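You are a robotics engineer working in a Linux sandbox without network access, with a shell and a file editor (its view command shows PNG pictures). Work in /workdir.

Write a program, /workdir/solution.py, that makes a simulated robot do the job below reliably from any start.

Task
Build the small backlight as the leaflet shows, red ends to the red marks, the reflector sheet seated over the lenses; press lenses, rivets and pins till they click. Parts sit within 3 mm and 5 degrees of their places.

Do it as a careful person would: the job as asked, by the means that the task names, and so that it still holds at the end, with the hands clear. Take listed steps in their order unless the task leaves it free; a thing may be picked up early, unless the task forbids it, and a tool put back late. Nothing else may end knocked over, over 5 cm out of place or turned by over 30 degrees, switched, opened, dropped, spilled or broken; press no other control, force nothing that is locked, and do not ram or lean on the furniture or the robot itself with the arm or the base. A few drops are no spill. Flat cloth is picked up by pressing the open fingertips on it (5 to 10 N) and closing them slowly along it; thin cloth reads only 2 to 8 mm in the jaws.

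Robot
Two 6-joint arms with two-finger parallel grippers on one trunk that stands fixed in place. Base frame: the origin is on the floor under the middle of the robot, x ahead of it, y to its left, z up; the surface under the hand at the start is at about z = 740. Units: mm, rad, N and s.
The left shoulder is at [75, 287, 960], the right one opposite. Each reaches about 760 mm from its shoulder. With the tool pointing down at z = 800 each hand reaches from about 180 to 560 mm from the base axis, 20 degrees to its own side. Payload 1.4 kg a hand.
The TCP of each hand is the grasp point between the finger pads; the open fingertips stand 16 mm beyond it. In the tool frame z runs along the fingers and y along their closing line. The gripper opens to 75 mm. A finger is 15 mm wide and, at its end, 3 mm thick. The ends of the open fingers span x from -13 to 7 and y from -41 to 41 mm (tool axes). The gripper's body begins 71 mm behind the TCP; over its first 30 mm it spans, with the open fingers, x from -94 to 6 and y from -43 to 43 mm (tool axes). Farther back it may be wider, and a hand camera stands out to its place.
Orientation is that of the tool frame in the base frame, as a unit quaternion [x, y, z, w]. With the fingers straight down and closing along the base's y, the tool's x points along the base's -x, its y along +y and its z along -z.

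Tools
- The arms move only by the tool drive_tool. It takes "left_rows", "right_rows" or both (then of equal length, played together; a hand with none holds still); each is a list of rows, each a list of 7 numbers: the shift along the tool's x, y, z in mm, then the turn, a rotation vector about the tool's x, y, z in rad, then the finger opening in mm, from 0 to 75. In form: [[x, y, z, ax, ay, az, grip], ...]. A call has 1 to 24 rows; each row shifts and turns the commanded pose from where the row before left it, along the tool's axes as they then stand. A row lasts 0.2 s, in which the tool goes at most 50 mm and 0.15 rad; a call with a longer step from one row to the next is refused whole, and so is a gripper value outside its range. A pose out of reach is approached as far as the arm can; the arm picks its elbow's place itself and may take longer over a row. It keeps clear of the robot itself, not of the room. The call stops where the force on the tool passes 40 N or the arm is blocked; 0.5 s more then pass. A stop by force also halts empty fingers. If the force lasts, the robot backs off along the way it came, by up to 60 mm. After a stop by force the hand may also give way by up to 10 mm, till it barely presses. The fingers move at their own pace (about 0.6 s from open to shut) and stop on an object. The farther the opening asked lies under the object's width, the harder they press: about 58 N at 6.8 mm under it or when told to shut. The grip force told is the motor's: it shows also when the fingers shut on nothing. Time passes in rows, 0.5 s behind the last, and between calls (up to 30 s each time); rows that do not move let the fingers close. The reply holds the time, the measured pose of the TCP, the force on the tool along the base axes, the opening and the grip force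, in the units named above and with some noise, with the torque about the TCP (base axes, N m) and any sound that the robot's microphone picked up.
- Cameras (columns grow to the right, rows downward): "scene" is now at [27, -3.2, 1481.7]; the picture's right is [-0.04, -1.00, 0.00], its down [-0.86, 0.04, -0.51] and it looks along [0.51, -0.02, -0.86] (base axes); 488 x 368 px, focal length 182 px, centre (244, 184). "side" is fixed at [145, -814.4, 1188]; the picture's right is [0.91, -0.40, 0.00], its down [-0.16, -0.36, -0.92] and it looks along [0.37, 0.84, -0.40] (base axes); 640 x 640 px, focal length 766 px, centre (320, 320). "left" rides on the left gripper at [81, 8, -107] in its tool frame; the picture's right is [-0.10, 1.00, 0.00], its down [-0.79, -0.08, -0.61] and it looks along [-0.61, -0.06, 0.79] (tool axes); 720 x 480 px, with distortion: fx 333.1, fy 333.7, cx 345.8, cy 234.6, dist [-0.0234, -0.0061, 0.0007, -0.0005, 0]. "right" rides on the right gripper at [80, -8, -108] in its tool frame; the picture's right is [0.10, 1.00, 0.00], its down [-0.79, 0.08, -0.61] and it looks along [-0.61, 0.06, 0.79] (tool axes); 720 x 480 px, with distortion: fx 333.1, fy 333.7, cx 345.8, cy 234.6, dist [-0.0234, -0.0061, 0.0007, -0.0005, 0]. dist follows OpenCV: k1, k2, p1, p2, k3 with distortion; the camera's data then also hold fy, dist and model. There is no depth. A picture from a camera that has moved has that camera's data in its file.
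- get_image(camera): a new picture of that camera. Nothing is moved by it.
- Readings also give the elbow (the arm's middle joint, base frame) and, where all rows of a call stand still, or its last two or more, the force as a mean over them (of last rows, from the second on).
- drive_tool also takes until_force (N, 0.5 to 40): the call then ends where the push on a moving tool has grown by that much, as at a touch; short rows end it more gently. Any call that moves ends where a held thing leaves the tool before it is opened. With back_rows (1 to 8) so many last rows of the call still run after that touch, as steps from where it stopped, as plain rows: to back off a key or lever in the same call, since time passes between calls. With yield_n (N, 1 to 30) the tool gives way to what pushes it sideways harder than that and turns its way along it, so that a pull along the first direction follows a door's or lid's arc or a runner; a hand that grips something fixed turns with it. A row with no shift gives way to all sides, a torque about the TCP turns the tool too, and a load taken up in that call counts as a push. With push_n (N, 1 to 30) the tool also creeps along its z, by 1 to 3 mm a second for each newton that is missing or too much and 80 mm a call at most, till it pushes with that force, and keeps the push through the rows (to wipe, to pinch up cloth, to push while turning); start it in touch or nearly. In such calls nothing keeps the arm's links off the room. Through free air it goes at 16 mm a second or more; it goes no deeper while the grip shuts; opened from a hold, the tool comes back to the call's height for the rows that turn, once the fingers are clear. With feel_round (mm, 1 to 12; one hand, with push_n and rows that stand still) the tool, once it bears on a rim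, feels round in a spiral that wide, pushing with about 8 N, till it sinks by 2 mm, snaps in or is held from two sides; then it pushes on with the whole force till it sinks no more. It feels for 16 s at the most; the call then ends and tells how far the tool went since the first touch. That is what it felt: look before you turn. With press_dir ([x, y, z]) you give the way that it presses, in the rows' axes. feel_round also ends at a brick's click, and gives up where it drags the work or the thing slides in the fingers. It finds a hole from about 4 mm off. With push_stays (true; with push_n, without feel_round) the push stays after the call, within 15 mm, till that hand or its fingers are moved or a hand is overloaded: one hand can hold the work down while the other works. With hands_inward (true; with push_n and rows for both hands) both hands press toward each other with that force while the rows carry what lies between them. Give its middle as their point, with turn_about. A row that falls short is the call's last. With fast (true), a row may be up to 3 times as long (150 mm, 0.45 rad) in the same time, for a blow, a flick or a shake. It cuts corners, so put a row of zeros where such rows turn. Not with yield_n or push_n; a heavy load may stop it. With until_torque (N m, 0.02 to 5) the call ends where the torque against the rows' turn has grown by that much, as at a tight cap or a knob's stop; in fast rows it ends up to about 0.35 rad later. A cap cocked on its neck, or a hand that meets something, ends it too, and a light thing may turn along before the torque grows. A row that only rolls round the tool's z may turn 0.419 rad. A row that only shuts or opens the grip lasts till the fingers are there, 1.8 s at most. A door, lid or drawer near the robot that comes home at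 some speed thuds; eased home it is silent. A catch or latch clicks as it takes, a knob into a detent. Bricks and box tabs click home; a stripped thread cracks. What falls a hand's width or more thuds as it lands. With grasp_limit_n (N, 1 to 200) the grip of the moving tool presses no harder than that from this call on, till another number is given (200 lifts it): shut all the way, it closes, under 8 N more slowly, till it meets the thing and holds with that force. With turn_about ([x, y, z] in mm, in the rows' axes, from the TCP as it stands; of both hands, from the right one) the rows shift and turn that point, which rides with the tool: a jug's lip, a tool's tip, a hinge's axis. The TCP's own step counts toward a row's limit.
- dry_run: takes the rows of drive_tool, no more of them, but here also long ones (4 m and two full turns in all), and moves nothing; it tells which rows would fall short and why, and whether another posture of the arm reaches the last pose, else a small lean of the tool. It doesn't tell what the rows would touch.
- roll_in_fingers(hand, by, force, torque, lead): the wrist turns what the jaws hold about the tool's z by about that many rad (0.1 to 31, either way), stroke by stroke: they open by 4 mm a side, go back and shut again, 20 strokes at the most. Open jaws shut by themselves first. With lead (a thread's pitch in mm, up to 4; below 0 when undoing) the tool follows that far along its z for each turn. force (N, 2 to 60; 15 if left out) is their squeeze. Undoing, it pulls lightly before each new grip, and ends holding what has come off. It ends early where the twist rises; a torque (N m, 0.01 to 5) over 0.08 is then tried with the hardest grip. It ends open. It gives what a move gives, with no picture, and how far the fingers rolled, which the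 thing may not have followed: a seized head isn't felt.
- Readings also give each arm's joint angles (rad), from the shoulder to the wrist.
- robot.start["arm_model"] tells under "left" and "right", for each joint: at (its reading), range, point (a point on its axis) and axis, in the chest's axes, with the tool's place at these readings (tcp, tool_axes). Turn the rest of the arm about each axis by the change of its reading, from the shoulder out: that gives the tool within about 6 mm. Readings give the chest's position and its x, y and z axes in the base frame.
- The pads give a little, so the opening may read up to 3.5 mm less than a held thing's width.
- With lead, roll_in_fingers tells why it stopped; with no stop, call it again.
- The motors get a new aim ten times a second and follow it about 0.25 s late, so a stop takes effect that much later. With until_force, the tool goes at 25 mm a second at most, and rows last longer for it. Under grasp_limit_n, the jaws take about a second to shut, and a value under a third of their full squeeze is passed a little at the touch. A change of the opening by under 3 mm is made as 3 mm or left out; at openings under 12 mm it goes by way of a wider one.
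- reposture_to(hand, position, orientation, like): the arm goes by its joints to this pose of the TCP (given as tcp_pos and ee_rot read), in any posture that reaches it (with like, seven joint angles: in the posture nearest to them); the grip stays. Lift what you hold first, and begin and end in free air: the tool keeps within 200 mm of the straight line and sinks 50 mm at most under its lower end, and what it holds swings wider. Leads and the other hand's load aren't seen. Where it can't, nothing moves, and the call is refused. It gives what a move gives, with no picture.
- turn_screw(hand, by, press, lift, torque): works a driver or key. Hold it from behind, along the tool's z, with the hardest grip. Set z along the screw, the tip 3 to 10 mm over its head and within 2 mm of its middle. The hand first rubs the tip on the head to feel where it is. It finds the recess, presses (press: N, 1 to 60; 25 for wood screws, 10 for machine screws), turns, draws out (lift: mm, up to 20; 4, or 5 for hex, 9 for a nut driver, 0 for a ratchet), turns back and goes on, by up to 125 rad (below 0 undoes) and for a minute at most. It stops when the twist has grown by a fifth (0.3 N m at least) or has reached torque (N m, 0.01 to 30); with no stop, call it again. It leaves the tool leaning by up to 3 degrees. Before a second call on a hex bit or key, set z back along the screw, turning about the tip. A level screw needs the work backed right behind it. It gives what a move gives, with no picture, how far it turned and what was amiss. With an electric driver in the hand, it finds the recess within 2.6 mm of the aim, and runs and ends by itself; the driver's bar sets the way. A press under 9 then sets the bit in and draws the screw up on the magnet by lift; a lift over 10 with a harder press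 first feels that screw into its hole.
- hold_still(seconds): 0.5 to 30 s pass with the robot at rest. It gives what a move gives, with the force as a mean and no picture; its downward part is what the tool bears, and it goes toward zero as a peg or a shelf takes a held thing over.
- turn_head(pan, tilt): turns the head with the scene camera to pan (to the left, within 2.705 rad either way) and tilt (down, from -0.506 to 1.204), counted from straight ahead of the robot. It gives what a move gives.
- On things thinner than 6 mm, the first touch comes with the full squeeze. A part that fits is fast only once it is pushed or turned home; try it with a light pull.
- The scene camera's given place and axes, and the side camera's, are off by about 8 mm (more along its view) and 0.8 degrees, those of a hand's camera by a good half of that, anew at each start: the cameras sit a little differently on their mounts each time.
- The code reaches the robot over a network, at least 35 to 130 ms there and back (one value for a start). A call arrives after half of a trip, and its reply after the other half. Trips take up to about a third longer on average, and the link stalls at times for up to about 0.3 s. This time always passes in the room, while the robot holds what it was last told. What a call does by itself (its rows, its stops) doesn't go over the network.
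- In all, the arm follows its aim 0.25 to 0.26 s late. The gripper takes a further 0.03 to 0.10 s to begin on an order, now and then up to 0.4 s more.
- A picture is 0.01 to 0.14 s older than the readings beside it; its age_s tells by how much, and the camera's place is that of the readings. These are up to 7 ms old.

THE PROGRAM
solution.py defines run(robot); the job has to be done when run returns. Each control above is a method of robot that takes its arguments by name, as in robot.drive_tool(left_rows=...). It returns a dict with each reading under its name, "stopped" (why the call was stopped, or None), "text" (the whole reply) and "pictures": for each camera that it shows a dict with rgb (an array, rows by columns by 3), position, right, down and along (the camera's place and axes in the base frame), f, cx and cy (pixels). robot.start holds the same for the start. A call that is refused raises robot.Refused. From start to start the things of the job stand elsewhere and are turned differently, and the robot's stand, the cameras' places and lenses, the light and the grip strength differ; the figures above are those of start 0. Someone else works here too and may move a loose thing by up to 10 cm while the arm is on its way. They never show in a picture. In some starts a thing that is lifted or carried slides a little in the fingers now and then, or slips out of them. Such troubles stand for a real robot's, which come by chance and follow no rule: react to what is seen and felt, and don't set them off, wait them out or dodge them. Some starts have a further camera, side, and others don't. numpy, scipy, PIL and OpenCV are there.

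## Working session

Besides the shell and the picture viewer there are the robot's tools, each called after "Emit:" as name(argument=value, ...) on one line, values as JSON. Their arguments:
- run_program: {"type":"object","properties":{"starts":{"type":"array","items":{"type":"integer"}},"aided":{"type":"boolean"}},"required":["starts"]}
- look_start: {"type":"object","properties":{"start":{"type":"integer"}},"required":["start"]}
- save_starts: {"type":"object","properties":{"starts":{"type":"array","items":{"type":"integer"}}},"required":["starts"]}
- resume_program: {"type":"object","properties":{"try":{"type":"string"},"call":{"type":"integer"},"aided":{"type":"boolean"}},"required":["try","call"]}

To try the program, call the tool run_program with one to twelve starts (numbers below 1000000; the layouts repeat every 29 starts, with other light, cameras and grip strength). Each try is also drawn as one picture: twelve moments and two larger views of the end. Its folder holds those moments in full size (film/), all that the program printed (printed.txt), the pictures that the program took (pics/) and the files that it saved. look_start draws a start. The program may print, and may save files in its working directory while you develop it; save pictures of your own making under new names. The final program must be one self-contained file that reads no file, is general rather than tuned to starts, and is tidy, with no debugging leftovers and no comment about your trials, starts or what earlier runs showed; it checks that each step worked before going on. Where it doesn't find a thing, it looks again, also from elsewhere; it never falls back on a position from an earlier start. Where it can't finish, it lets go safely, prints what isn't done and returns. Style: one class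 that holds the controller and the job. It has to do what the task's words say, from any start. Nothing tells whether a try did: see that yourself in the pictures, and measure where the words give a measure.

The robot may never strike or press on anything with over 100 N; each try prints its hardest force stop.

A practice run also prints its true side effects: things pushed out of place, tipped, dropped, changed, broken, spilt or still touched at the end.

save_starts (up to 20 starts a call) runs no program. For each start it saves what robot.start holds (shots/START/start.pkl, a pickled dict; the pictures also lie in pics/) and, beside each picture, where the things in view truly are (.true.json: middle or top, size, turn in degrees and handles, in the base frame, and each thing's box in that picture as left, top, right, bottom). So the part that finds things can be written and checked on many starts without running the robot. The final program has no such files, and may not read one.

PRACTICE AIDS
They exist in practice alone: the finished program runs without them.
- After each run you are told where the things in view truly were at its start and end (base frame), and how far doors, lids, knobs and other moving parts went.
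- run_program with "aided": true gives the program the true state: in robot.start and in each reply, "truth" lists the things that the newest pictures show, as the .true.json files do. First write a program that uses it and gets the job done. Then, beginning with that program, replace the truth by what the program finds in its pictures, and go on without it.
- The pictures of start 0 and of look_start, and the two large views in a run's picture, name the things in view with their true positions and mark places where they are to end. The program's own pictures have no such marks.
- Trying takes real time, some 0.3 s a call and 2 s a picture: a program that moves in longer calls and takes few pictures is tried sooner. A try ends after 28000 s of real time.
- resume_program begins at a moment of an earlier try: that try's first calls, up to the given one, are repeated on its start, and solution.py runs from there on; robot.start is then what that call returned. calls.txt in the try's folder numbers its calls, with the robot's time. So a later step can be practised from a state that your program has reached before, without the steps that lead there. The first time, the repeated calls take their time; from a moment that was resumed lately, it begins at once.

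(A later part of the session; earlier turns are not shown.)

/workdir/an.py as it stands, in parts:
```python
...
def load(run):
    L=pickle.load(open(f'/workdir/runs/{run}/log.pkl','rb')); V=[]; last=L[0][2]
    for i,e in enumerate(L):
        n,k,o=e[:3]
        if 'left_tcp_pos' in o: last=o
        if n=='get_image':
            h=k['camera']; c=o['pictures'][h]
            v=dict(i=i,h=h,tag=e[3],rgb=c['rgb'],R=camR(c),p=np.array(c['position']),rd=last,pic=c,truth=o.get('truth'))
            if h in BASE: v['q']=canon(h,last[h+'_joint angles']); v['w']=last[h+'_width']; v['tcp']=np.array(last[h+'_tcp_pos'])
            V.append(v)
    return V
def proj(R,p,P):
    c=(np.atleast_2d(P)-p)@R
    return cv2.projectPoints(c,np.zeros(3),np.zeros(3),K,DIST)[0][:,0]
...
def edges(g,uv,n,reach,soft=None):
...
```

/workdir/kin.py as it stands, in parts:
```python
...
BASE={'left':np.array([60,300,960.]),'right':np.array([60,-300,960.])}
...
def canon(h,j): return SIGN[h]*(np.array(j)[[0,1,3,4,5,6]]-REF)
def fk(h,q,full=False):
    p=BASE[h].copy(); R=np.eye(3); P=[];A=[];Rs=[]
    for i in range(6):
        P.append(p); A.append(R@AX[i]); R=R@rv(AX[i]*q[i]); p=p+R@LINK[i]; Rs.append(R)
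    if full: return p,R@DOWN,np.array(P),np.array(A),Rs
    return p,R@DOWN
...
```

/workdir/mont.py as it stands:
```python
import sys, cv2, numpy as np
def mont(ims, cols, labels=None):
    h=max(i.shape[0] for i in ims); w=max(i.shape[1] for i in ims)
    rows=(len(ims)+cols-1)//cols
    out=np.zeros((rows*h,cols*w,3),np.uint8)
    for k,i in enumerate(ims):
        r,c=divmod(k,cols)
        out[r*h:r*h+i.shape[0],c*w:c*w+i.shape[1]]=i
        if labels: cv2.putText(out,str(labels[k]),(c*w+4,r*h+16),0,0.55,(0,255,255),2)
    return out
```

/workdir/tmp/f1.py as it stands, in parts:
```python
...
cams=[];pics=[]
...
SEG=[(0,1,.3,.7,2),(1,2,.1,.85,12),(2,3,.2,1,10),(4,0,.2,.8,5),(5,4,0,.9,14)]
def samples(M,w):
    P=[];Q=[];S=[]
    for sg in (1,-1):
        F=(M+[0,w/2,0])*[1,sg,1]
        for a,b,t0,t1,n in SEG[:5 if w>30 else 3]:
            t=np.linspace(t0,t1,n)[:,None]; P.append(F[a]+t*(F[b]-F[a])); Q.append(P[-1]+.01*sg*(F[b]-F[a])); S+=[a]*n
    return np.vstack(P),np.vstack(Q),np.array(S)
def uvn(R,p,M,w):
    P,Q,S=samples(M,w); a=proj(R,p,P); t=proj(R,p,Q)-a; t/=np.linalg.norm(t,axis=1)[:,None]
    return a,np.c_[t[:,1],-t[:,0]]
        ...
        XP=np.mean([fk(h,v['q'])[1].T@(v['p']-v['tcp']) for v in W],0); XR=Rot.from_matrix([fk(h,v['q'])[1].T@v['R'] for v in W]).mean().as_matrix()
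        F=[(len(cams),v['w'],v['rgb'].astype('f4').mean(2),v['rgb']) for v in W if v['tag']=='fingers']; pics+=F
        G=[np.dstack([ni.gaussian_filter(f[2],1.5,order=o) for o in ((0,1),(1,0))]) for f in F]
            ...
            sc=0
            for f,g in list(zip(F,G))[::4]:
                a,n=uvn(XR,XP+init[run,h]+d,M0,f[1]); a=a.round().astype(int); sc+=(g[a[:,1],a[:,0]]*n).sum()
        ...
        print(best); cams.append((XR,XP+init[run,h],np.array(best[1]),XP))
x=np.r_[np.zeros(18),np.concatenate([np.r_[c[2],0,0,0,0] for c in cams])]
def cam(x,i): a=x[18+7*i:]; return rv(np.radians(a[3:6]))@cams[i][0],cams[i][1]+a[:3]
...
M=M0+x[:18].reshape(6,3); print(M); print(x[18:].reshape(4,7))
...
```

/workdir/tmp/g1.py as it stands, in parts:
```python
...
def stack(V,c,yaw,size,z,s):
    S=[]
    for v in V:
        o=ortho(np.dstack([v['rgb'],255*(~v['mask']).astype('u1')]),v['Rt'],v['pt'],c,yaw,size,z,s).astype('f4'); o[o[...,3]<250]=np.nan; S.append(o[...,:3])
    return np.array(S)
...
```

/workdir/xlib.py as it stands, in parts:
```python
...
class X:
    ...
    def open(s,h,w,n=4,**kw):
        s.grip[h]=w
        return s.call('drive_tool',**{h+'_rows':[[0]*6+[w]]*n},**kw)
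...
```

View /workdir/tmp/m.png

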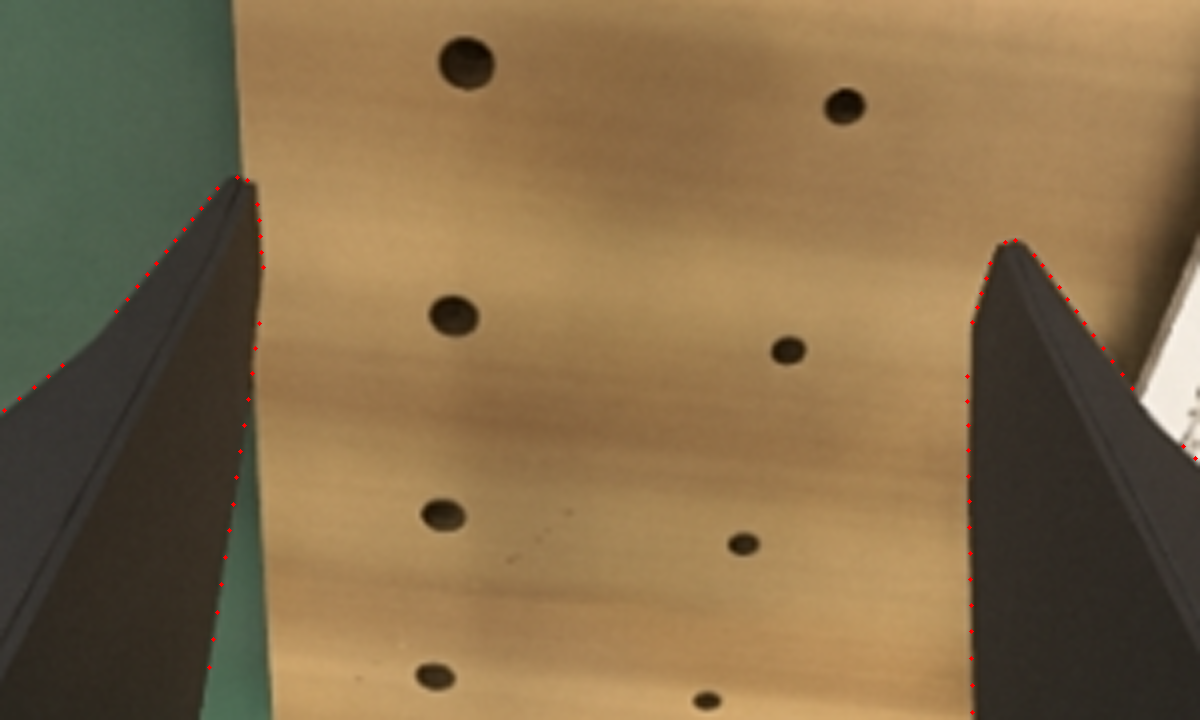

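```bash
cd /workdir; python3 - <<'E'
s=open('tmp/f1.py').read()
head=s.split("x=np.r_[np.zeros(18)")[0]
head=head.replace("F=(M+[0,w/2,0])*[1,sg,1]","F=((M if M.ndim==2 else M[(1-sg)//2])+[0,w/2,0])*[1,sg,1]")
head+='''
SEG[:]=[(0,1,.35,.65,2),(1,2,.12,.8,12),(2,3,.3,1,8),(4,0,.25,.8,5),(5,4,0.3,.9,10)]
M0=np.array([[5,0,16],[5,2.5,16],[6,7,-10],[6,15,-28],[-6,0,16],[-31,0,-14.]])
x=np.r_[np.zeros(36),np.concatenate([np.r_[c[2],0,0,0,0] for c in cams])]
def cam(x,i): a=x[36+7*i:]; return rv(np.radians(a[3:6]))@cams[i][0],cams[i][1]+a[:3]
def MM(x,i): M=M0+x[:36].reshape(2,6,3); return M if i%2 else M[::-1]
pr=np.r_[np.tile([2,.3,.3, 2,1,.3, 3,3,5, 3,5,.1, 3,.3,.5, 9,2,.1],2),np.tile([1,3,1,.4,.4,.4,.5],4)]
for reach in (6,5,4,3,2,2):
    O=[]
    for i,w,g,_ in pics:
        a,n=uvn(*cam(x,i),MM(x,i),w); d,s=edges(g,a,n,reach); O.append((a+d[:,None]*n,n,s>8))
    def ff(x): return [(((proj(*cam(x,p[0]),samples(MM(x,p[0]),p[1])[0])-o[0])*o[1]).sum(1)+x[42+7*p[0]])*o[2] for p,o in zip(pics,O)]
    s=least_squares(lambda x:np.concatenate(ff(x)+[x/pr*.5]),x,loss='soft_l1',f_scale=.3,max_nfev=10); x=s.x; print(np.percentile(abs(s.fun),[50,90,97]))
print(np.hstack(MM(x,1))); print(x[36:].reshape(4,7))
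for i in range(4): print(cam(x,i)[1]-cams[i][3])
for k in (0,2,4,5,7): print(pics[k][1],(ff(x)[k]*10).round().astype(int))
'''
open('tmp/f2.py','w').write(head)
E
python3 tmp/f2.py
```

```text
(np.float64(2689.8278937099617), (np.int64(-2), np.int64(-1), np.int64(0)))
(np.float64(1414.7669150197307), (np.int64(0), np.int64(0), np.int64(-2)))
(np.float64(2548.7289789293845), (np.int64(-1), np.int64(-1), np.int64(0)))
(np.float64(1443.1192309639325), (np.int64(0), np.int64(2), np.int64(-2)))
[0.19 1.9  2.28]
[0.23 1.6  1.89]
[0.23 1.56 1.87]
[0.23 1.55 1.86]
[0.19 1.35 1.99]
[0.16 1.14 2.04]
[[  5.06  -0.02  16.01   5.03   0.    16.08]
 [  6.09   2.42  15.85   5.79   2.54  16.13]
 [  7.26   6.55 -12.83   5.76   7.41 -11.26]
 [  7.61  12.48 -28.     5.45  14.74 -28.  ]
 [ -6.08  -0.07  15.85  -6.48  -0.1   16.14]
 [-31.83   0.48 -14.   -32.07   0.27 -14.  ]]
[[-0.43 -1.21  0.51  0.14 -0.14 -0.29 -0.24]
 [-0.18 -0.54 -1.46 -0.29 -0.01 -0.26 -0.07]
 [-0.55 -1.75  0.   -0.04  0.05 -0.21 -0.12]
 [ 0.72  0.78 -1.   -0.14 -0.58 -0.54 -0.05]]
[-7.23 -1.11 -1.19]
[-3.18 -0.74  9.54]
[ 2.45 -5.15 -5.1 ]
[-2.78  2.28  5.  ]
75.0 [ 1 -1  1  1  0  1  0  1  1  1  0  1  2  1  0  0  0  1 -1 -1  1  0  0 -1 -2 -1 -2  4  2  1 -3 -2 -1 -1 -1  1  3 -1  0  1  2  2  2  3  2  3  2  4  4  4  4  4  3  4  3  3  3  3  4 -1  0 -1  1  2  3  2
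  0 -1 -1 -1 -2  0  1  3]
35.0 [ 0  3 -1 -1 -1 -1  0 -1 -1 -1 -1 -1  0  0  0  1  1  0  1  2  0  2  1  1  3  2  2  4  2 -1 -3 -4 -2 -3  0 -1  5  1  1 -2 -2 -2 -3 -3 -2 -3 -2 -4 -4 -4 -4 -3 -6 -6 -4 -5 -7 -5 -5  1  1  1  0  2  3  1
  0 -1 -2 -2  0  1  1  2]
0.0 [-7  0  0  0  0  0  0  0  0  0  0  0  0  0  0  0  0  0  0  0  0  0 -6  3 20 19 18 17 18 17 16 15 14 15 14 13 12 12 12 10 10 11 11  9]
75.0 [  1  -1   0   1   1   2   2   2   3   4   5   7   0   0   4   3   4   0   0   5   3   4   0  -1  -1  -1  -1   3   1  -2  -3  -4  -1  -2   1   3   5   2  -3   3   4   3   3   4   3   3   2   3   2
   2   1   1   1   1   1   1   1   0   1   0   0  -1  -1  -1   3   2   0   0   0   0 -12  -1   0   4]
35.0 [ 2  0 -2 -2 -2 -3 -3 -3 -2 -3 -3 -4 -4 -4 -5 -4 -5 -4  0  0 -3 -5  1  1  0  0 -1  3  1 -1 -3 -3 -1  0  0  0  4  0 -1 -2 -3 -3 -3 -3 -3 -2 -3 -3 -3 -4 -3 -1 -1  0  0  0  0  0  1  2  4  3  3  0  5  0
  0 -2 -3 -2  0  1  0  0]
```

```bash
cd /workdir; sed -i "s/if v\['tag'\]=='fingers'\]/if v['tag']=='fingers' and v['w']>5]/; s/list(zip(F,G))\[::4\]/list(zip(F,G))[::3]/; s/for k in (0,2,4,5,7)/for k in (0,3,7)/" tmp/f2.py; python3 tmp/f2.py | tail -22
```

```text
[0.08 0.26 0.46]
[0.08 0.25 0.42]
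[0.08 0.24 0.41]
[0.08 0.25 0.41]
[[  4.93   0.13  15.94   4.92   0.16  16.02]
 [  5.74   2.61  16.16   5.49   2.65  16.58]
 [  5.39   7.64 -10.79   5.44   7.59 -11.07]
 [  5.98  14.27 -28.     5.77  14.41 -28.  ]
 [ -6.01   0.02  15.59  -6.2    0.04  15.87]
 [-31.66   0.53 -14.   -31.33   0.4  -14.  ]]
[[-0.47 -1.06  0.1   0.2  -0.06 -0.32 -0.02]
 [ 0.01 -0.28 -1.83 -0.24  0.01 -0.13  0.16]
 [-0.19 -2.7  -0.37 -0.26 -0.   -0.51  0.06]
 [ 0.84  1.21 -1.45 -0.05 -0.52 -0.35  0.17]]
[-7.27 -0.96 -1.6 ]
[-2.99 -0.48  9.17]
[ 2.81 -6.1  -5.47]
[-2.66  2.71  4.55]
75.0 [ 1  0 -1  0 -1  0 -1 -1 -1 -1 -1 -1  0 -1 -1 -1 -1  0 -1 -1  1  0  0  0 -1  0 -2  4  1  0 -3 -3 -2 -1 -2  1  2 -1  0  0  0  1  0  1  0  0 -1  0  0 -1 -1 -1 -2  0 -1  0  0  0  0  0  0 -1  1  2  2  1
  0 -1 -1 -1 -2  0  1  3]
17.9 [ 0 -1 -1 -1 -1  0  1  1  0 -1 -1 -1 -1 -1  0  0  0  0 -1 -1 -1 -1  0  0  0 -1 -1 -1 -1 -1  0 -1  0 -1 -1 -2  0  0 -1  2  4  2  1 -1]
17.9 [ 2  1 -1 -1 -1 -1 -1 -1 -1 -1 -1  0 -1 -1  0  0 -1 -1 -1  0 -1 -1  0 -1  0  0 -2 -2 -2 -1 -2 -2 -2 -1 -2  0  0  0  0  0 -1  0 -2 -1]
```

```bash
cd /workdir
mkdir -p src; python3 - <<'E'
from an import *
for h in BASE:
    A=[];Rr=[]
    for s in range(32):
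        d=pickle.load(open(f'shots/{s}/start.pkl','rb')); c=d['pictures'][h]; R=fk(h,canon(h,d[h+'_joint angles']))[1]
        A.append(R.T@(c['position']-d[h+'_tcp_pos']))
    print(np.mean(A,0),np.std(A,0))
E
cat > src/00_head.py <<'E'
"""Builds the small backlight: strips, lenses, reflector sheet, rivets, pins.

The arms' readings are off by millimetres and degrees, so everything is guided
by the hand cameras. Each camera is calibrated on the outline of its own
fingers. One Kalman filter then learns the errors of both arms together with
the places of all things, from the round marks that the things carry.
Poses are 4 x 4 matrices; units are mm, rad and N.
"""
import itertools
from types import SimpleNamespace as Record

import cv2
import numpy as np
from scipy import ndimage

DEG = np.pi / 180
HANDS = ("left", "right")
UP = np.array([0.0, 0.0, 1.0])

# The arms. Joint angles count from the posture with the upper arm upright, the
# forearm level and the tool down; the left arm is the mirror of the right one.
SHOULDER = {"left": np.array([60.0, 300, 960]), "right": np.array([60.0, -300, 960])}
JOINT_SIGN = {"left": np.array([-1.0, 1, 1, 1, -1, -1]), "right": np.ones(6)}
JOINT_ZERO = np.array([0, 0, 1, 1, 1, 0]) * np.pi / 2
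JOINT_AXES = np.array([[0.0, 0, 1], [0, 1, 0], [0, 1, 0], [0, 1, 0], [-1, 0, 0], [0, 0, -1]])
LINKS = np.array([[20, 0, 0], [0, 0, 264], [245, 0, 60], [0, 0, -74], [0, 0, 0], [-44, 0, -166.3]])
JOINT_LOW = np.array([-2.5, -1.53, 0.25, -1.53, 0.04, -2.059]) - JOINT_ZERO
JOINT_HIGH = np.array([2.5, 2.05, 3.05, 1.535, 3.1, 2.059]) - JOINT_ZERO

# Spread of an arm's errors: turn and shift of its foot, joint offsets, sag of
# four joints, turn and shift of the tool, and the play of the joints.
ARM_SPREAD = np.r_[[1.2 * DEG] * 3, 14, 14, 10, np.array([2, 2, 2, 4, 3, 3]) * DEG,
                   np.array([0.3, 0.3, 0.4, 0.7]) * DEG, [0.4 * DEG] * 3, [0.6] * 3,
                   np.array([0.1, 0.04, 0.04, 0.08, 0.08, 0.12]) * DEG]
PLAY = slice(22, 28)

# Corners of a finger's outline in tool axes (y from its inner face), and the
# stretches between them that show against the background.
FINGER = np.array([[4.9, 0.15, 16], [5.6, 2.63, 16.37], [5.4, 7.6, -10.9],
                   [5.9, 14.35, -28], [-6.1, 0.03, 15.7], [-31.5, 0.45, -14]])
FINGER_EDGES = ((0, 1, 0.35, 0.65, 3), (1, 2, 0.12, 0.8, 12), (2, 3, 0.3, 1, 8),
                (4, 0, 0.25, 0.8, 5), (5, 4, 0.3, 0.9, 10))
FINGER_HULLS = (np.vstack([FINGER[[0, 1, 2, 4, 5]], [[5.4, 0, -11], [-6, 2.5, 15.7]]]),
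                np.vstack([FINGER[[2, 3, 5]], [[5.4, 0, -11], [6, 0, -60], [6, 30, -60],
                                               [-75, 0, -55], [-75, 30, -60]]]))

# Heights in the base frame.
TABLE = 740.0
BOARD_TOP = 752.0
PAN_FLOOR = 747.0
PAN_RAILS = 750.0
PAN_RIM = 778.0

# Places in the pan, whose x runs away from the red end.
STRIP_ROWS = (-34.0, 34.0)
LED_STEPS = (-103.0, -35.0, 35.0, 103.0)
RIVET_HOLES = tuple((x, y) for x in (-70.0, 70.0) for y in (-59.0, 59.0))
PIN_HOLES = tuple((x, 0.0) for x in (-125.0, -69.0, 69.0, 125.0))

# Round marks of the large things: x, y, z (from the underside), radius, look.
DARK, BRIGHT, YELLOW = range(3)
MARKS = {
    "pan": np.array([(x, y, 10, 2.75, DARK) for x, y in PIN_HOLES]
                    + [(x, y, 10, 2.0, DARK) for x, y in RIVET_HOLES]
                    + [(x, y, 38.3, 1.9, BRIGHT) for x in range(-160, 161, 80) for y in (-106, 106)]),
    "board": np.array([(x, y, 12, r, DARK) for x in (25, 65, 105, 145)
                       for y, r in ((-25, 2.55), (-75, 3.55))]),
    "sheet": np.array([(x, y, 0.6, 10.5, DARK) for x in LED_STEPS for y in STRIP_ROWS]
                      + [(x, y, 0.6, 4.5, DARK) for x in (-126, 0, 126) for y in STRIP_ROWS]
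                      + [(x, y, 0.6, 4.5, DARK) for x, y in PIN_HOLES]
                      + [(x, y, 0.6, 3.7, DARK) for x, y in RIVET_HOLES]),
    "strip": np.array([(x, 0, 2, 2.5, DARK) for x in (-126, 0)]
                      + [(x, 0, 5.3, 2.0, YELLOW) for x in LED_STEPS]),
}
HALF_SIZE = {"pan": (184, 109), "board": (165, 102), "sheet": (174, 99), "strip": (135, 9)}


def shift(x=0.0, y=0.0, z=0.0):
    pose = np.eye(4)
    pose[:3, 3] = x, y, z
    return pose


def turn(x=0.0, y=0.0, z=0.0):
    pose = np.eye(4)
    pose[:3, :3] = cv2.Rodrigues(np.array([x, y, z], float))[0]
    return pose


def turn_of(pose):
    """The rotation vector of a pose."""
    rotation = pose[:3, :3]
    sine = (rotation - rotation.T)[[2, 0, 1], [1, 2, 0]] / 2
    size = np.linalg.norm(sine)
    return sine * np.arctan2(size, (np.trace(rotation) - 1) / 2) / max(size, 1e-12)


def inverse(pose):
    result = np.eye(4)
    result[:3, :3] = pose[:3, :3].T
    result[:3, 3] = -pose[:3, 3] @ pose[:3, :3]
    return result


def apply(pose, points):
    return np.asarray(points, float) @ pose[:3, :3].T + pose[:3, 3]


def wrap(angle):
    return (angle + np.pi) % (2 * np.pi) - np.pi


def length(vectors):
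    return np.linalg.norm(vectors, axis=-1)


def slopes(function, at, steps):
    """The value of a function and its Jacobian, by finite differences."""
    value = function(at)
    columns = [(function(at + step * unit) - value) / step for step, unit in zip(steps, np.eye(len(at)))]
    return value, np.array(columns).T


def pointing_down(heading, lean=0.0):
    """The tool with its camera facing `heading`, the fingers leaning that way by `lean`."""
    return turn(z=heading) @ turn(y=np.pi - lean)


class BacklightBuilder:
    """The controller of the two arms and the job."""

    def __init__(self, robot):
        self.robot = robot
        self.reading = robot.start
        self.state = np.zeros(0)
        self.covariance = np.zeros((0, 0))
        self.things = []
        self.arms = {}
        for hand in HANDS:
            picture = robot.start["pictures"][hand]
            camera = shift(*picture["position"])
            camera[:3, :3] = np.array([picture["right"], picture["down"], picture["along"]]).T
            tool = self.forward(hand, self.joints(hand))
            mount = inverse(tool) @ camera
            self.arms[hand] = Record(
                command=tool, grip=float(np.clip(self.reading[hand + "_width"], 0, 75)), held=None,
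                mount=shift(*mount[:3, 3]) @ turn(*turn_of(mount)), seen_at=self.joints(hand),
                focal=np.array([picture["f"], picture.get("fy", picture["f"])]),
                centre=np.array([picture["cx"], picture["cy"]]),
                distortion=np.array(picture.get("dist", np.zeros(5)), float),
                index=self.add_states(np.zeros(len(ARM_SPREAD)), ARM_SPREAD))

E
cat > src/10_kin.py <<'E'
    # ------------------------------------------------------------ kinematics

    @staticmethod
    def forward(hand, joints):
        pose = shift(*SHOULDER[hand])
        for axis, angle, link in zip(JOINT_AXES, joints, LINKS):
            pose[:3, :3] = pose[:3, :3] @ cv2.Rodrigues(axis * angle)[0]
            pose[:3, 3] += pose[:3, :3] @ link
        pose[:3, [0, 2]] *= -1
        return pose

    @staticmethod
    def backward(hand, pose):
        """The joint angles for a tool pose, or None if the arm is too short."""
        wrist = pose[:3, 3] + LINKS[5, 2] * pose[:3, 2] + LINKS[5, 0] * pose[:3, 0] - SHOULDER[hand]
        swing = np.arctan2(wrist[1], wrist[0])
        rest = (turn(z=-swing) @ pose)[:3, :3] * [-1, 1, -1]
        pitch = np.arctan2(rest[0, 2], rest[2, 2])
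        out = np.hypot(wrist[0], wrist[1]) - LINKS[0, 0] - LINKS[3, 2] * np.sin(pitch)
        up = wrist[2] - LINKS[3, 2] * np.cos(pitch)
        upper, fore = length(LINKS[1:3])
        cosine = (out ** 2 + up ** 2 - upper ** 2 - fore ** 2) / (2 * upper * fore)
        if abs(cosine) > 1:
            return None
        bend = np.arccos(cosine)
        shoulder = np.arctan2(out, up) - np.arctan2(fore * np.sin(bend), upper + fore * cosine)
        elbow = bend - np.arctan2(LINKS[2, 0], LINKS[2, 2])
        return np.array([swing, shoulder, elbow, pitch - shoulder - elbow,
                         np.arcsin(np.clip(rest[1, 2], -1, 1)), -np.arctan2(rest[1, 0], rest[1, 1])])

    def joints(self, hand):
        """The joint readings, refined by the finer reading of the TCP."""
        read = np.delete(self.reading[hand + "_joint angles"], 2)
        joints = JOINT_SIGN[hand] * (read - JOINT_ZERO)
        tcp, jacobian = slopes(lambda q: self.forward(hand, q)[:3, 3], joints, [1e-5] * 6)
        gap = np.array(self.reading[hand + "_tcp_pos"]) - tcp
        return joints + jacobian.T @ np.linalg.solve(jacobian @ jacobian.T + 3000 * np.eye(3), gap)

    @staticmethod
    def joint_errors(joints, errors):
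        levers = [np.sin(joints[1]), np.cos(joints[1:3].sum()), -np.sin(joints[1:4].sum()), -np.sin(joints[4])]
        return errors[6:12] + np.r_[0, errors[12:16] * levers, 0] + errors[PLAY]

    @staticmethod
    def end_errors(hand, errors):
        foot = shift(*(SHOULDER[hand] + errors[3:6])) @ turn(*errors[:3]) @ shift(*-SHOULDER[hand])
        return foot, shift(*errors[19:22]) @ turn(*errors[16:19])

    def tool_pose(self, hand, joints=None, errors=None):
        """Where the tool truly is at these joint readings, as far as known."""
        joints = self.joints(hand) if joints is None else joints
        errors = self.state[self.arms[hand].index] if errors is None else errors
        foot, tool = self.end_errors(hand, errors)
        return foot @ self.forward(hand, joints + self.joint_errors(joints, errors)) @ tool

    def joints_for(self, hand, pose, margin=0.0):
        """The joint readings at which the tool truly has this pose, or None."""
        errors = self.state[self.arms[hand].index]
        foot, tool = self.end_errors(hand, errors)
        true = self.backward(hand, inverse(foot) @ pose @ inverse(tool))
        if true is None:
            return None
        joints = true - self.joint_errors(true - errors[6:12], errors)
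        within = np.all(joints > JOINT_LOW + margin) and np.all(joints < JOINT_HIGH - margin)
        return joints if within else None

E
cat > src/20_filter.py <<'E'
    # ---------------------------------------------------------------- filter

    def add_states(self, values, spread):
        index = np.arange(len(values)) + len(self.state)
        self.state = np.r_[self.state, values]
        self.covariance = np.pad(self.covariance, (0, len(values)))
        self.covariance[index, index] = np.square(spread)
        return index

    def add_thing(self, kind, place, rest, spread):
        """A thing at `place` (x, y, heading); `rest` is its height and how it lies."""
        thing = Record(kind=kind, rest=rest, index=self.add_states(np.zeros(3), np.ones(3)),
                       hand=None, in_hand=None, seat=None, lost=False, failures=0)
        self.set_place(thing, place, spread)
        self.things.append(thing)
        return thing

    def set_place(self, thing, place, spread):
        self.state[thing.index] = place
        self.covariance[thing.index, :] = self.covariance[:, thing.index] = 0
        self.loosen(thing, spread)

    def loosen(self, thing, spread):
        lever = 200 if thing.kind in MARKS else 10
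        self.covariance[thing.index, thing.index] += np.square([spread, spread, spread / lever])

    def pose_of(self, thing, place=None):
        x, y, heading = self.state[thing.index] if place is None else place
        return shift(x, y) @ turn(z=heading) @ thing.rest

    def all_of(self, *kinds):
        return [t for t in self.things if t.kind in kinds and not t.lost]

    def forget_play(self, hand, joints):
        """The joints come to rest elsewhere in their play after each move."""
        arm = self.arms[hand]
        moved = np.abs(joints - arm.seen_at).max()
        keep = 0.95 if moved < 4e-4 else 0.6 * np.exp(-moved / 0.1)
        index = arm.index[PLAY]
        self.state[index] *= keep
        self.covariance[index, :] *= keep
        self.covariance[:, index] *= keep
        self.covariance[index, index] += (1 - keep ** 2) * ARM_SPREAD[PLAY] ** 2
        self.covariance[arm.index, arm.index] += (0.004 * ARM_SPREAD) ** 2
        arm.seen_at = joints

    def expectation(self, view, thing, points, at=None):
        """Pixels at which points of a thing should show, their Jacobian, and the states that it is over."""
        arm = self.arms[view.hand]
        index = np.r_[arm.index, thing.index]

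        def pixels(values):
            camera = self.tool_pose(view.hand, view.joints, values[:-3]) @ arm.mount
            return self.project(view, apply(self.pose_of(thing, values[-3:]), points), camera).ravel()

        at = self.state[index] if at is None else at[index]
        return *slopes(pixels, at, [1e-5] * len(index)), index

    def absorb(self, view, thing, points, pixels, noise):
        """Iterated Kalman update with points of a thing that were seen at these pixels."""
        state, weights = self.state, np.ones(len(points))
        for _ in range(4):
            expected, jacobian, index = self.expectation(view, thing, points, state)
            gap = np.ravel(pixels) - expected + jacobian @ (state - self.state)[index]
            cross = self.covariance[:, index] @ jacobian.T
            gain = cross @ np.linalg.inv(jacobian @ cross[index] + np.diag(np.repeat(noise ** 2 / weights, 2)))
            state = self.state + gain @ gap
            left = length((gap - jacobian @ (state - self.state)[index]).reshape(-1, 2))
            weights = 1 / (1 + (left / (2 * noise)) ** 2)
        self.state = state
        self.covariance = self.covariance - gain @ cross.T
        self.covariance = (self.covariance + self.covariance.T) / 2
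        view.camera = self.tool_pose(view.hand, view.joints) @ self.arms[view.hand].mount
        return left

    @staticmethod
    def associate(expected, covariance, candidates):
        """Picks for as many marks as possible a candidate pixel, so that all agree with each other."""
        best, best_score = {}, 0.0
        for first, options in enumerate(candidates):
            for pixel in options:
                mean, spread, chosen, score = expected.copy(), covariance.copy(), {}, 0.0
                offers = [(first, pixel)]
                while offers:
                    costs = []
                    for mark, offer in offers:
                        rows = slice(2 * mark, 2 * mark + 2)
                        gap = offer - mean[rows]
                        costs.append(gap @ np.linalg.solve(spread[rows, rows], gap))
                    if min(costs) > 14:
                        break
                    mark, offer = offers[int(np.argmin(costs))]
                    rows = slice(2 * mark, 2 * mark + 2)
                    gain = spread[:, rows] @ np.linalg.inv(spread[rows, rows])
                    mean = mean + gain @ (offer - mean[rows])
                    spread = spread - gain @ spread[rows, :]
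                    if not chosen:
                        offers = [(m, o) for m, some in enumerate(candidates) for o in some]
                        costs = [min(costs)] * len(offers)
                    chosen[mark] = offer
                    score += 1 - min(costs) / 20
                    offers = [o for o, cost in zip(offers, costs) if o[0] != mark and cost < 40]
                if score > best_score:
                    best, best_score = chosen, score
            if len(best) >= max(4, 0.8 * sum(len(some) > 0 for some in candidates)) and first > 3:
                break
        return best

E
cat > src/30_vision.py <<'E'
    # ---------------------------------------------------------------- vision

    def photo(self, hand):
        arm = self.arms[hand]
        picture = self.robot.get_image(camera=hand)["pictures"][hand]
        joints = self.joints(hand)
        self.forget_play(hand, joints)
        view = Record(hand=hand, rgb=np.asarray(picture["rgb"], np.float32), joints=joints,
                      opening=self.reading[hand + "_width"], camera=self.tool_pose(hand, joints) @ arm.mount)
        view.free = self.free_pixels(view)
        return view

    def project(self, view, points, camera=None):
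        arm = self.arms[view.hand]
        local = apply(inverse(view.camera if camera is None else camera), points)
        flat = local[..., :2] / np.maximum(local[..., 2:], 1e-3)
        x, y = flat[..., 0], flat[..., 1]
        square = np.minimum(x * x + y * y, 2.5)
        k1, k2, p1, p2, k3 = arm.distortion
        radial = 1 + square * (k1 + square * (k2 + square * k3))
        near = square < 2.5
        bent = np.stack([x * radial + near * (2 * p1 * x * y + p2 * (square + 2 * x * x)),
                         y * radial + near * (2 * p2 * x * y + p1 * (square + 2 * y * y))], -1)
        return np.clip(bent * arm.focal + arm.centre, -5000, 5000)

    def point_at(self, view, pixels, height):
        """Where the rays of these pixels meet a level plane."""
        arm = self.arms[view.hand]
        flat = ((np.asarray(pixels, float) - arm.centre) / arm.focal).reshape(-1, 1, 2)
        flat = cv2.undistortPoints(flat, np.eye(3), arm.distortion)[:, 0]
        rays = np.c_[flat, np.ones(len(flat))] @ view.camera[:3, :3].T
        origin = view.camera[:3, 3]
        return origin + rays * ((height - origin[2]) / np.minimum(rays[:, 2], -1e-3))[:, None]

    @staticmethod
    def sample(image, pixels):
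        pixels = np.asarray(pixels, np.float32)
        grid = pixels if pixels.ndim == 3 else pixels[None]
        values = cv2.remap(image, grid[..., 0], grid[..., 1], cv2.INTER_LINEAR)
        return values if pixels.ndim == 3 else values[0]

    def free_pixels(self, view):
        """1 where the picture isn't covered by the gripper, else 0."""
        mount = self.arms[view.hand].mount
        hulls = [(hull + [0, view.opening / 2, 0]) * [1, side, 1] for hull in FINGER_HULLS for side in (1, -1)]
        hulls.append(np.array(list(itertools.product((6, -60), (-50, 0, 50), (-57, -100)))))
        free = np.ones(view.rgb.shape[:2], np.uint8)
        for hull in hulls:
            cv2.fillConvexPoly(free, cv2.convexHull(self.project(view, hull, mount).round().astype(np.int32)), 0)
        return cv2.erode(free, np.ones((3, 3))).astype(np.float32)

    def steps_across(self, image, pixels, normals, reach):
        """Offsets along each normal, and how fast the image's value grows there."""
        offsets = np.arange(-reach - 2, reach + 2.1, 0.5)
        line = pixels[:, None] + offsets[:, None] * normals[:, None]
        along = normals[:, None, ::-1] * [0.7, -0.7]
        profile = sum(self.sample(image, line + side * along) for side in (-1, 0, 1)) / 3
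        return offsets[3:-3], 2 * ndimage.gaussian_filter1d(profile, 1.6, axis=1, order=1)[:, 3:-3]

    @staticmethod
    def nearest_peaks(offsets, values):
        """For each row, the offset and height of its strongest peak, near ones preferred."""
        before, here, after = values[:, :-2], values[:, 1:-1], values[:, 2:]
        merit = here * np.exp(-0.5 * (offsets[1:-1] / offsets[-1]) ** 2) * (here > before) * (here >= after)
        at = np.arange(len(values)), merit.argmax(1)
        bend = np.minimum(before[at] - 2 * here[at] + after[at], -1e-6)
        fine = np.clip(0.25 * (before[at] - after[at]) / bend, -0.25, 0.25)
        return offsets[1:-1][at[1]] + fine, np.where(merit[at] > 0, here[at], 0)

    def finger_outline(self, view, mount):
        points, ahead = [], []
        for side in (1, -1):
            corners = (FINGER + [0, view.opening / 2, 0]) * [1, side, 1]
            for a, b, start, end, count in FINGER_EDGES[:5 if view.opening > 40 else 3]:
                edge = corners[b] - corners[a]
                points.append(corners[a] + np.linspace(start, end, count)[:, None] * edge)
                ahead.append(points[-1] + 0.01 * side * edge)
        pixels = self.project(view, np.vstack(points), mount)
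        along = self.project(view, np.vstack(ahead), mount) - pixels
        return pixels, along[:, ::-1] * [1, -1] / length(along)[:, None]

    def calibrate_mount(self, views):
        """Finds how the camera sits on the hand from the fingers' outline; tells whether it fits."""
        arm = self.arms[views[0].hand]
        shades = [np.log(view.rgb[..., 1] + 10) for view in views]
        gradients = [np.dstack([ndimage.gaussian_filter(shade, 3, order=order) for order in ((0, 1), (1, 0))])
                     for shade in shades]

        def mount(values):
            return arm.mount @ shift(*values[:3]) @ turn(*values[3:6])

        grid = np.array(list(itertools.product(np.arange(-20, 20.1, 1), repeat=2)))
        trials = []
        for depth in np.arange(-24, 24.1, 2):
            merit = 0
            for view, gradient in zip(views, gradients):
                at = np.array([0, 0, depth, 0, 0, 0])
                normals = self.finger_outline(view, mount(at))[1]
                pixels, jacobian = slopes(lambda v: self.finger_outline(view, mount(v))[0].ravel(), at, [0.01] * 2)
                moved = (pixels + grid @ jacobian.T).reshape(len(grid), -1, 2)
                merit = merit + np.tanh(12 * (self.sample(gradient, moved) * normals).sum(-1)).sum(1)
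            trials.append((merit.max(), *grid[merit.argmax()], depth))
        values = np.r_[max(trials)[1:], 0, 0, 0, 0]
        prior = 0.3 / np.array([10, 10, 10, 0.4 * DEG, 0.4 * DEG, 0.4 * DEG, 0.3])
        for reach in (5, 4, 3, 2, 2, 2):
            rows, gaps = [], []
            for view in views:
                pixels, normals = self.finger_outline(view, mount(values))
                found, strength = self.nearest_peaks(*self.steps_across(view.rgb[..., 1], pixels, normals, reach))
                jacobian = slopes(lambda v: (self.finger_outline(view, mount(v))[0] * normals).sum(1) + v[6],
                                  values, [1e-4] * 7)[1]
                rows.append(jacobian[strength > 5])
                gaps.append(found[strength > 5] - values[6])
            rows, gaps = np.vstack(rows), np.concatenate(gaps)
            weighted = rows.T / (1 + (gaps / (0.08 * reach ** 2)) ** 2)
            values = values + np.linalg.solve(weighted @ rows + np.diag(prior ** 2),
                                              weighted @ gaps - prior ** 2 * values)
        if np.sum(np.abs(gaps) < 0.6) < 25 * len(views):
            return False
        arm.mount = mount(values)
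        for view in views:
            view.camera = self.tool_pose(view.hand, view.joints) @ arm.mount
            view.free = self.free_pixels(view)
        return True

    def find_discs(self, view, pose, mark, reach):
        """Pixels of the discs that look like this mark within `reach` of its place."""
        x, y, z, radius, look = mark
        middle = apply(pose, [x, y, z])
        sight = view.camera[:3, 3] - middle
        grain = length(sight) / self.arms[view.hand].focal[0]
        facing = sight @ pose[:3, 2] / length(sight)
        if facing < 0.3 or radius * facing < 1.1 * grain:
            return []
        step = radius / 6
        rim = radius + {DARK: max(1.4, 0.35 * radius), BRIGHT: 1.2, YELLOW: 2.0}[look]
        half = int(np.ceil(rim / step))
        span = np.arange(-half - int(reach / step) - 2, half + int(reach / step) + 3) * step
        plane = np.stack(np.broadcast_arrays(x + span[None], y + span[:, None], z), -1)
        pixels = self.project(view, apply(pose, plane))
        colour = self.sample(view.rgb, pixels)
        shade = colour.mean(2)
        patch = {DARK: -shade, BRIGHT: shade, YELLOW: colour[..., :2].mean(2) - colour[..., 2]}[look]
        distance = np.hypot(*np.mgrid[-half:half + 1, -half:half + 1]) * step
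        window = (distance <= rim).astype(np.float32) / np.sum(distance <= rim)
        disc = 0.5 - 0.5 * np.tanh((distance - radius) / (1.1 * grain))
        disc = (disc - np.sum(disc * window)).astype(np.float32)
        power = np.sum(disc * disc * window)

        def mean(image, kernel=window):
            return cv2.matchTemplate(image, kernel.astype(np.float32), cv2.TM_CCORR)

        contrast = mean(patch, disc * window) / power
        match = contrast * np.sqrt(power / np.maximum(mean(patch * patch) - mean(patch) ** 2, 1))
        good = ((match > 0.72) & (contrast > 0.16 * mean(shade)) & (match == ndimage.maximum_filter(match, 5))
                & (mean(self.sample(view.free, pixels)) > 0.98))
        found = []
        for row, column in sorted(np.argwhere(good[1:-1, 1:-1]) + 1, key=lambda at: -match[tuple(at)])[:6]:
            lines = match[row, column - 1:column + 2], match[row - 1:row + 2, column]
            fine = [0.5 * (a - c) / min(a - 2 * b + c, -1e-9) for a, b, c in lines]
            found.append(self.project(view, apply(pose, plane[row + half, column + half] + np.r_[fine, 0] * step)))
        return found

    def match_marks(self, view, pose, marks, expected, covariance):
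        """The marks that are seen, as {number: pixel}, given where they are expected and how surely."""
        spread = np.sqrt(np.diag(covariance).reshape(-1, 2).max(1))
        grain = length(apply(pose, marks[:, :3]) - view.camera[:3, 3]) / self.arms[view.hand].focal[0]
        size = np.array(view.free.shape[::-1])
        inside = np.all(np.abs(expected.reshape(-1, 2) - size / 2) < size / 2 + np.minimum(spread, 40)[:, None], 1)
        candidates = [self.find_discs(view, pose, mark, np.clip(4 * s * g, 2.5, 60)) if seen else []
                      for mark, s, g, seen in zip(marks, spread, grain, inside)]
        noise = np.repeat(0.5 + 0.03 * np.minimum(spread, 60), 2)
        return self.associate(expected, covariance + np.diag(noise ** 2), candidates)

    def track(self, view, thing, least=3):
        """Looks for a large thing's marks, learns from them and tells how many there were."""
        marks = self.open_marks(thing)
        expected, jacobian, index = self.expectation(view, thing, marks[:, :3])
        covariance = jacobian @ self.covariance[np.ix_(index, index)] @ jacobian.T
        seen = self.match_marks(view, self.pose_of(thing), marks, expected, covariance)
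        if len(seen) < least:
            return 0
        marks = marks[list(seen)]
        self.absorb(view, thing, marks[:, :3], list(seen.values()), np.where(marks[:, 4] == DARK, 0.25, 0.5))
        return len(seen)

    def open_marks(self, thing):
        return MARKS[thing.kind]

E
cat > src/40_motion.py <<'E'
    # ---------------------------------------------------------------- motion

    def drive(self, hand, poses, still=1, **options):
        """Sends the commanded pose along `poses`; tells whether the call was stopped on the way."""
        arm = self.arms[hand]
        path = [arm.command]
        for pose in poses:
            start = path[-1]
            way, twist = pose[:3, 3] - start[:3, 3], turn_of(inverse(start) @ pose)
            count = int(max(length(way) / 48, length(twist) / 0.147)) + 1
            path += [shift(*(way * k / count)) @ start @ turn(*(twist * k / count)) for k in range(1, count + 1)]
        path += [path[-1]] * still
        for first in range(0, len(path) - 1, 24):
            part = path[first:first + 25]
            steps = [inverse(a) @ b for a, b in zip(part, part[1:])]
            rows = [[float(v) for v in (*step[:3, 3], *turn_of(step), arm.grip)] for step in steps]
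            self.reading = self.robot.drive_tool(**{hand + "_rows": rows}, **options)
            arm.command = part[-1]
            if self.reading["stopped"] or "push_n" in options:
                arm.command = self.forward(hand, self.joints(hand))
                break
        return bool(self.reading["stopped"])

    def set_grip(self, hand, opening, force=None):
        self.arms[hand].grip = float(opening)
        self.drive(hand, [], **({"grasp_limit_n": force} if force else {}))
        return self.reading[hand + "_width"]

    def sweep(self, hand, start, end):
        """Postures from one to another, a row apart."""
        probe = [self.forward(hand, q) for q in np.linspace(start, end, 7)]
        rows = max(max(length(b[:3, 3] - a[:3, 3]) / 45, length(turn_of(inverse(a) @ b)) / 0.14)
                   for a, b in zip(probe, probe[1:]))
        return list(np.linspace(start, end, int(6 * rows) + 2)[1:])

    def travel(self, hand, pose):
        goal = self.joints_for(hand, pose)
        self.drive(hand, [self.forward(hand, q) for q in self.sweep(hand, self.joints(hand), goal)], still=2)

E
cat > build.py <<'E'
import glob,sys
s=''.join(open(f).read() for f in sorted(glob.glob('/workdir/src/*.py')))
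open('/workdir/core.py','w').write(s)
if len(sys.argv)>1:
    s+='\n'+open('/workdir/devlib.py').read()+'\n'+open(sys.argv[1]).read()
open('/workdir/solution.py','w').write(s)
E
cat > devlib.py <<'E'
import pickle, time, traceback, copy
np.set_printoptions(precision=2,suppress=True,linewidth=200)
class Spy:
    def __init__(s,robot):
        s.r=robot; s.start=robot.start; s.Refused=robot.Refused; s.log=[('start',None,robot.start,None)]; s.b=None; s.f=open('dev.txt','w'); s.t0=time.time()
    def say(s,*a): print(f'[{len(s.log)-1}]',*a,file=s.f,flush=True)
    def __getattr__(s,name):
        def call(**k):
            o=getattr(s.r,name)(**k)
            st=None
            if name=='get_image' and s.b is not None: st=pickle.dumps({a:(v.astype('f4') if a=='covariance' else v) for a,v in s.b.__dict__.items() if a not in('robot','views')})
            oo=dict(o); oo['pictures']={c:{**p,'rgb':cv2.imencode('.png',p['rgb'])[1]} for c,p in o.get('pictures',{}).items()}
            s.log.append((name,k,oo,st)); return o
        return call
    def save(s):
        s.say('real',round(time.time()-s.t0)); pickle.dump(s.log,open('log.pkl','wb'))
E
cat > tmp/t_survey.py <<'E'
def run(robot):
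    r=Spy(robot); b=r.b=BacklightBuilder(r)
    try:
        def view(h,az,rad,z,lean,tw=0):
            p=SHOULDER[h]*[1,1,0]+[rad*np.cos(az*DEG),rad*np.sin(az*DEG),z]
            b.travel(h,shift(*p)@pointing_down((az+tw)*DEG,lean*DEG)); return b.photo(h)
        for h,azs in (('left',(-30,5,40)),('right',(-10,30))):
            V=[]
            for i,az in enumerate(azs):
                b.arms[h].grip=75 if i==0 else 20
                V.append(view(h,az,340,1060,12))
            m=b.arms[h].mount; print(b.calibrate_mount(V),(inverse(m)@b.arms[h].mount)[:3,3],turn_of(inverse(m)@b.arms[h].mount)/DEG)
    finally: r.save()
E
python3 build.py tmp/t_survey.py; cat > tmp/c1.py <<'E'
import sys; sys.path.insert(0,'/workdir')
from core import *
import pickle,time
from mont import mont
np.set_printoptions(precision=2,suppress=True,linewidth=200)
ims=[]
for s in list(range(32)):
    d=pickle.load(open(f'shots/{s}/start.pkl','rb'))
    b=BacklightBuilder(Record(start=d,get_image=lambda camera:d)); o=[s]
    for h in HANDS:
        v=b.photo(h); m=b.arms[h].mount; t=time.time(); ok=b.calibrate_mount([v]); o+=[int(ok),(b.arms[h].mount-m)[:3,3].round(1)]
        if s in(0,7): im=v.rgb.copy(); im[...,0]+=80*(1-v.free); ims.append(im.clip(0,255).astype('u1')[::2,::2,::-1])
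    if s in (0,1,2,7,29) or not(o[1] and o[3]): print(*o)
print(time.time()-t,b.joints_for('left',shift(400,300,1060)@pointing_down(0,12*DEG)))
cv2.imwrite('tmp/m.png',mont(ims,4))
E
python3 tmp/c1.py
```

```text
[  79.85    7.88 -107.25] [0.66 0.33 0.53]
[  79.8    -7.87 -107.05] [0.39 0.32 0.2 ]
0 1 [-7.2 -0.9 -1.4] 1 [-2.9 -0.4  9.2]
1 1 [-0.1 -0.6  2.7] 1 [-3.3  1.6  9.4]
2 1 [ 7.5  1.5 -1.8] 1 [ 2.8 -1.7 -1.3]
7 1 [-7.7  1.4  4.8] 1 [ 0.6  0.8 -3.6]
29 1 [ 2.7 -6.1 -5.6] 1 [-1.8  3.9  4.7]
0.15359163284301758 [ 0.    0.3  -0.43 -0.08 -0.    0.  ]
```

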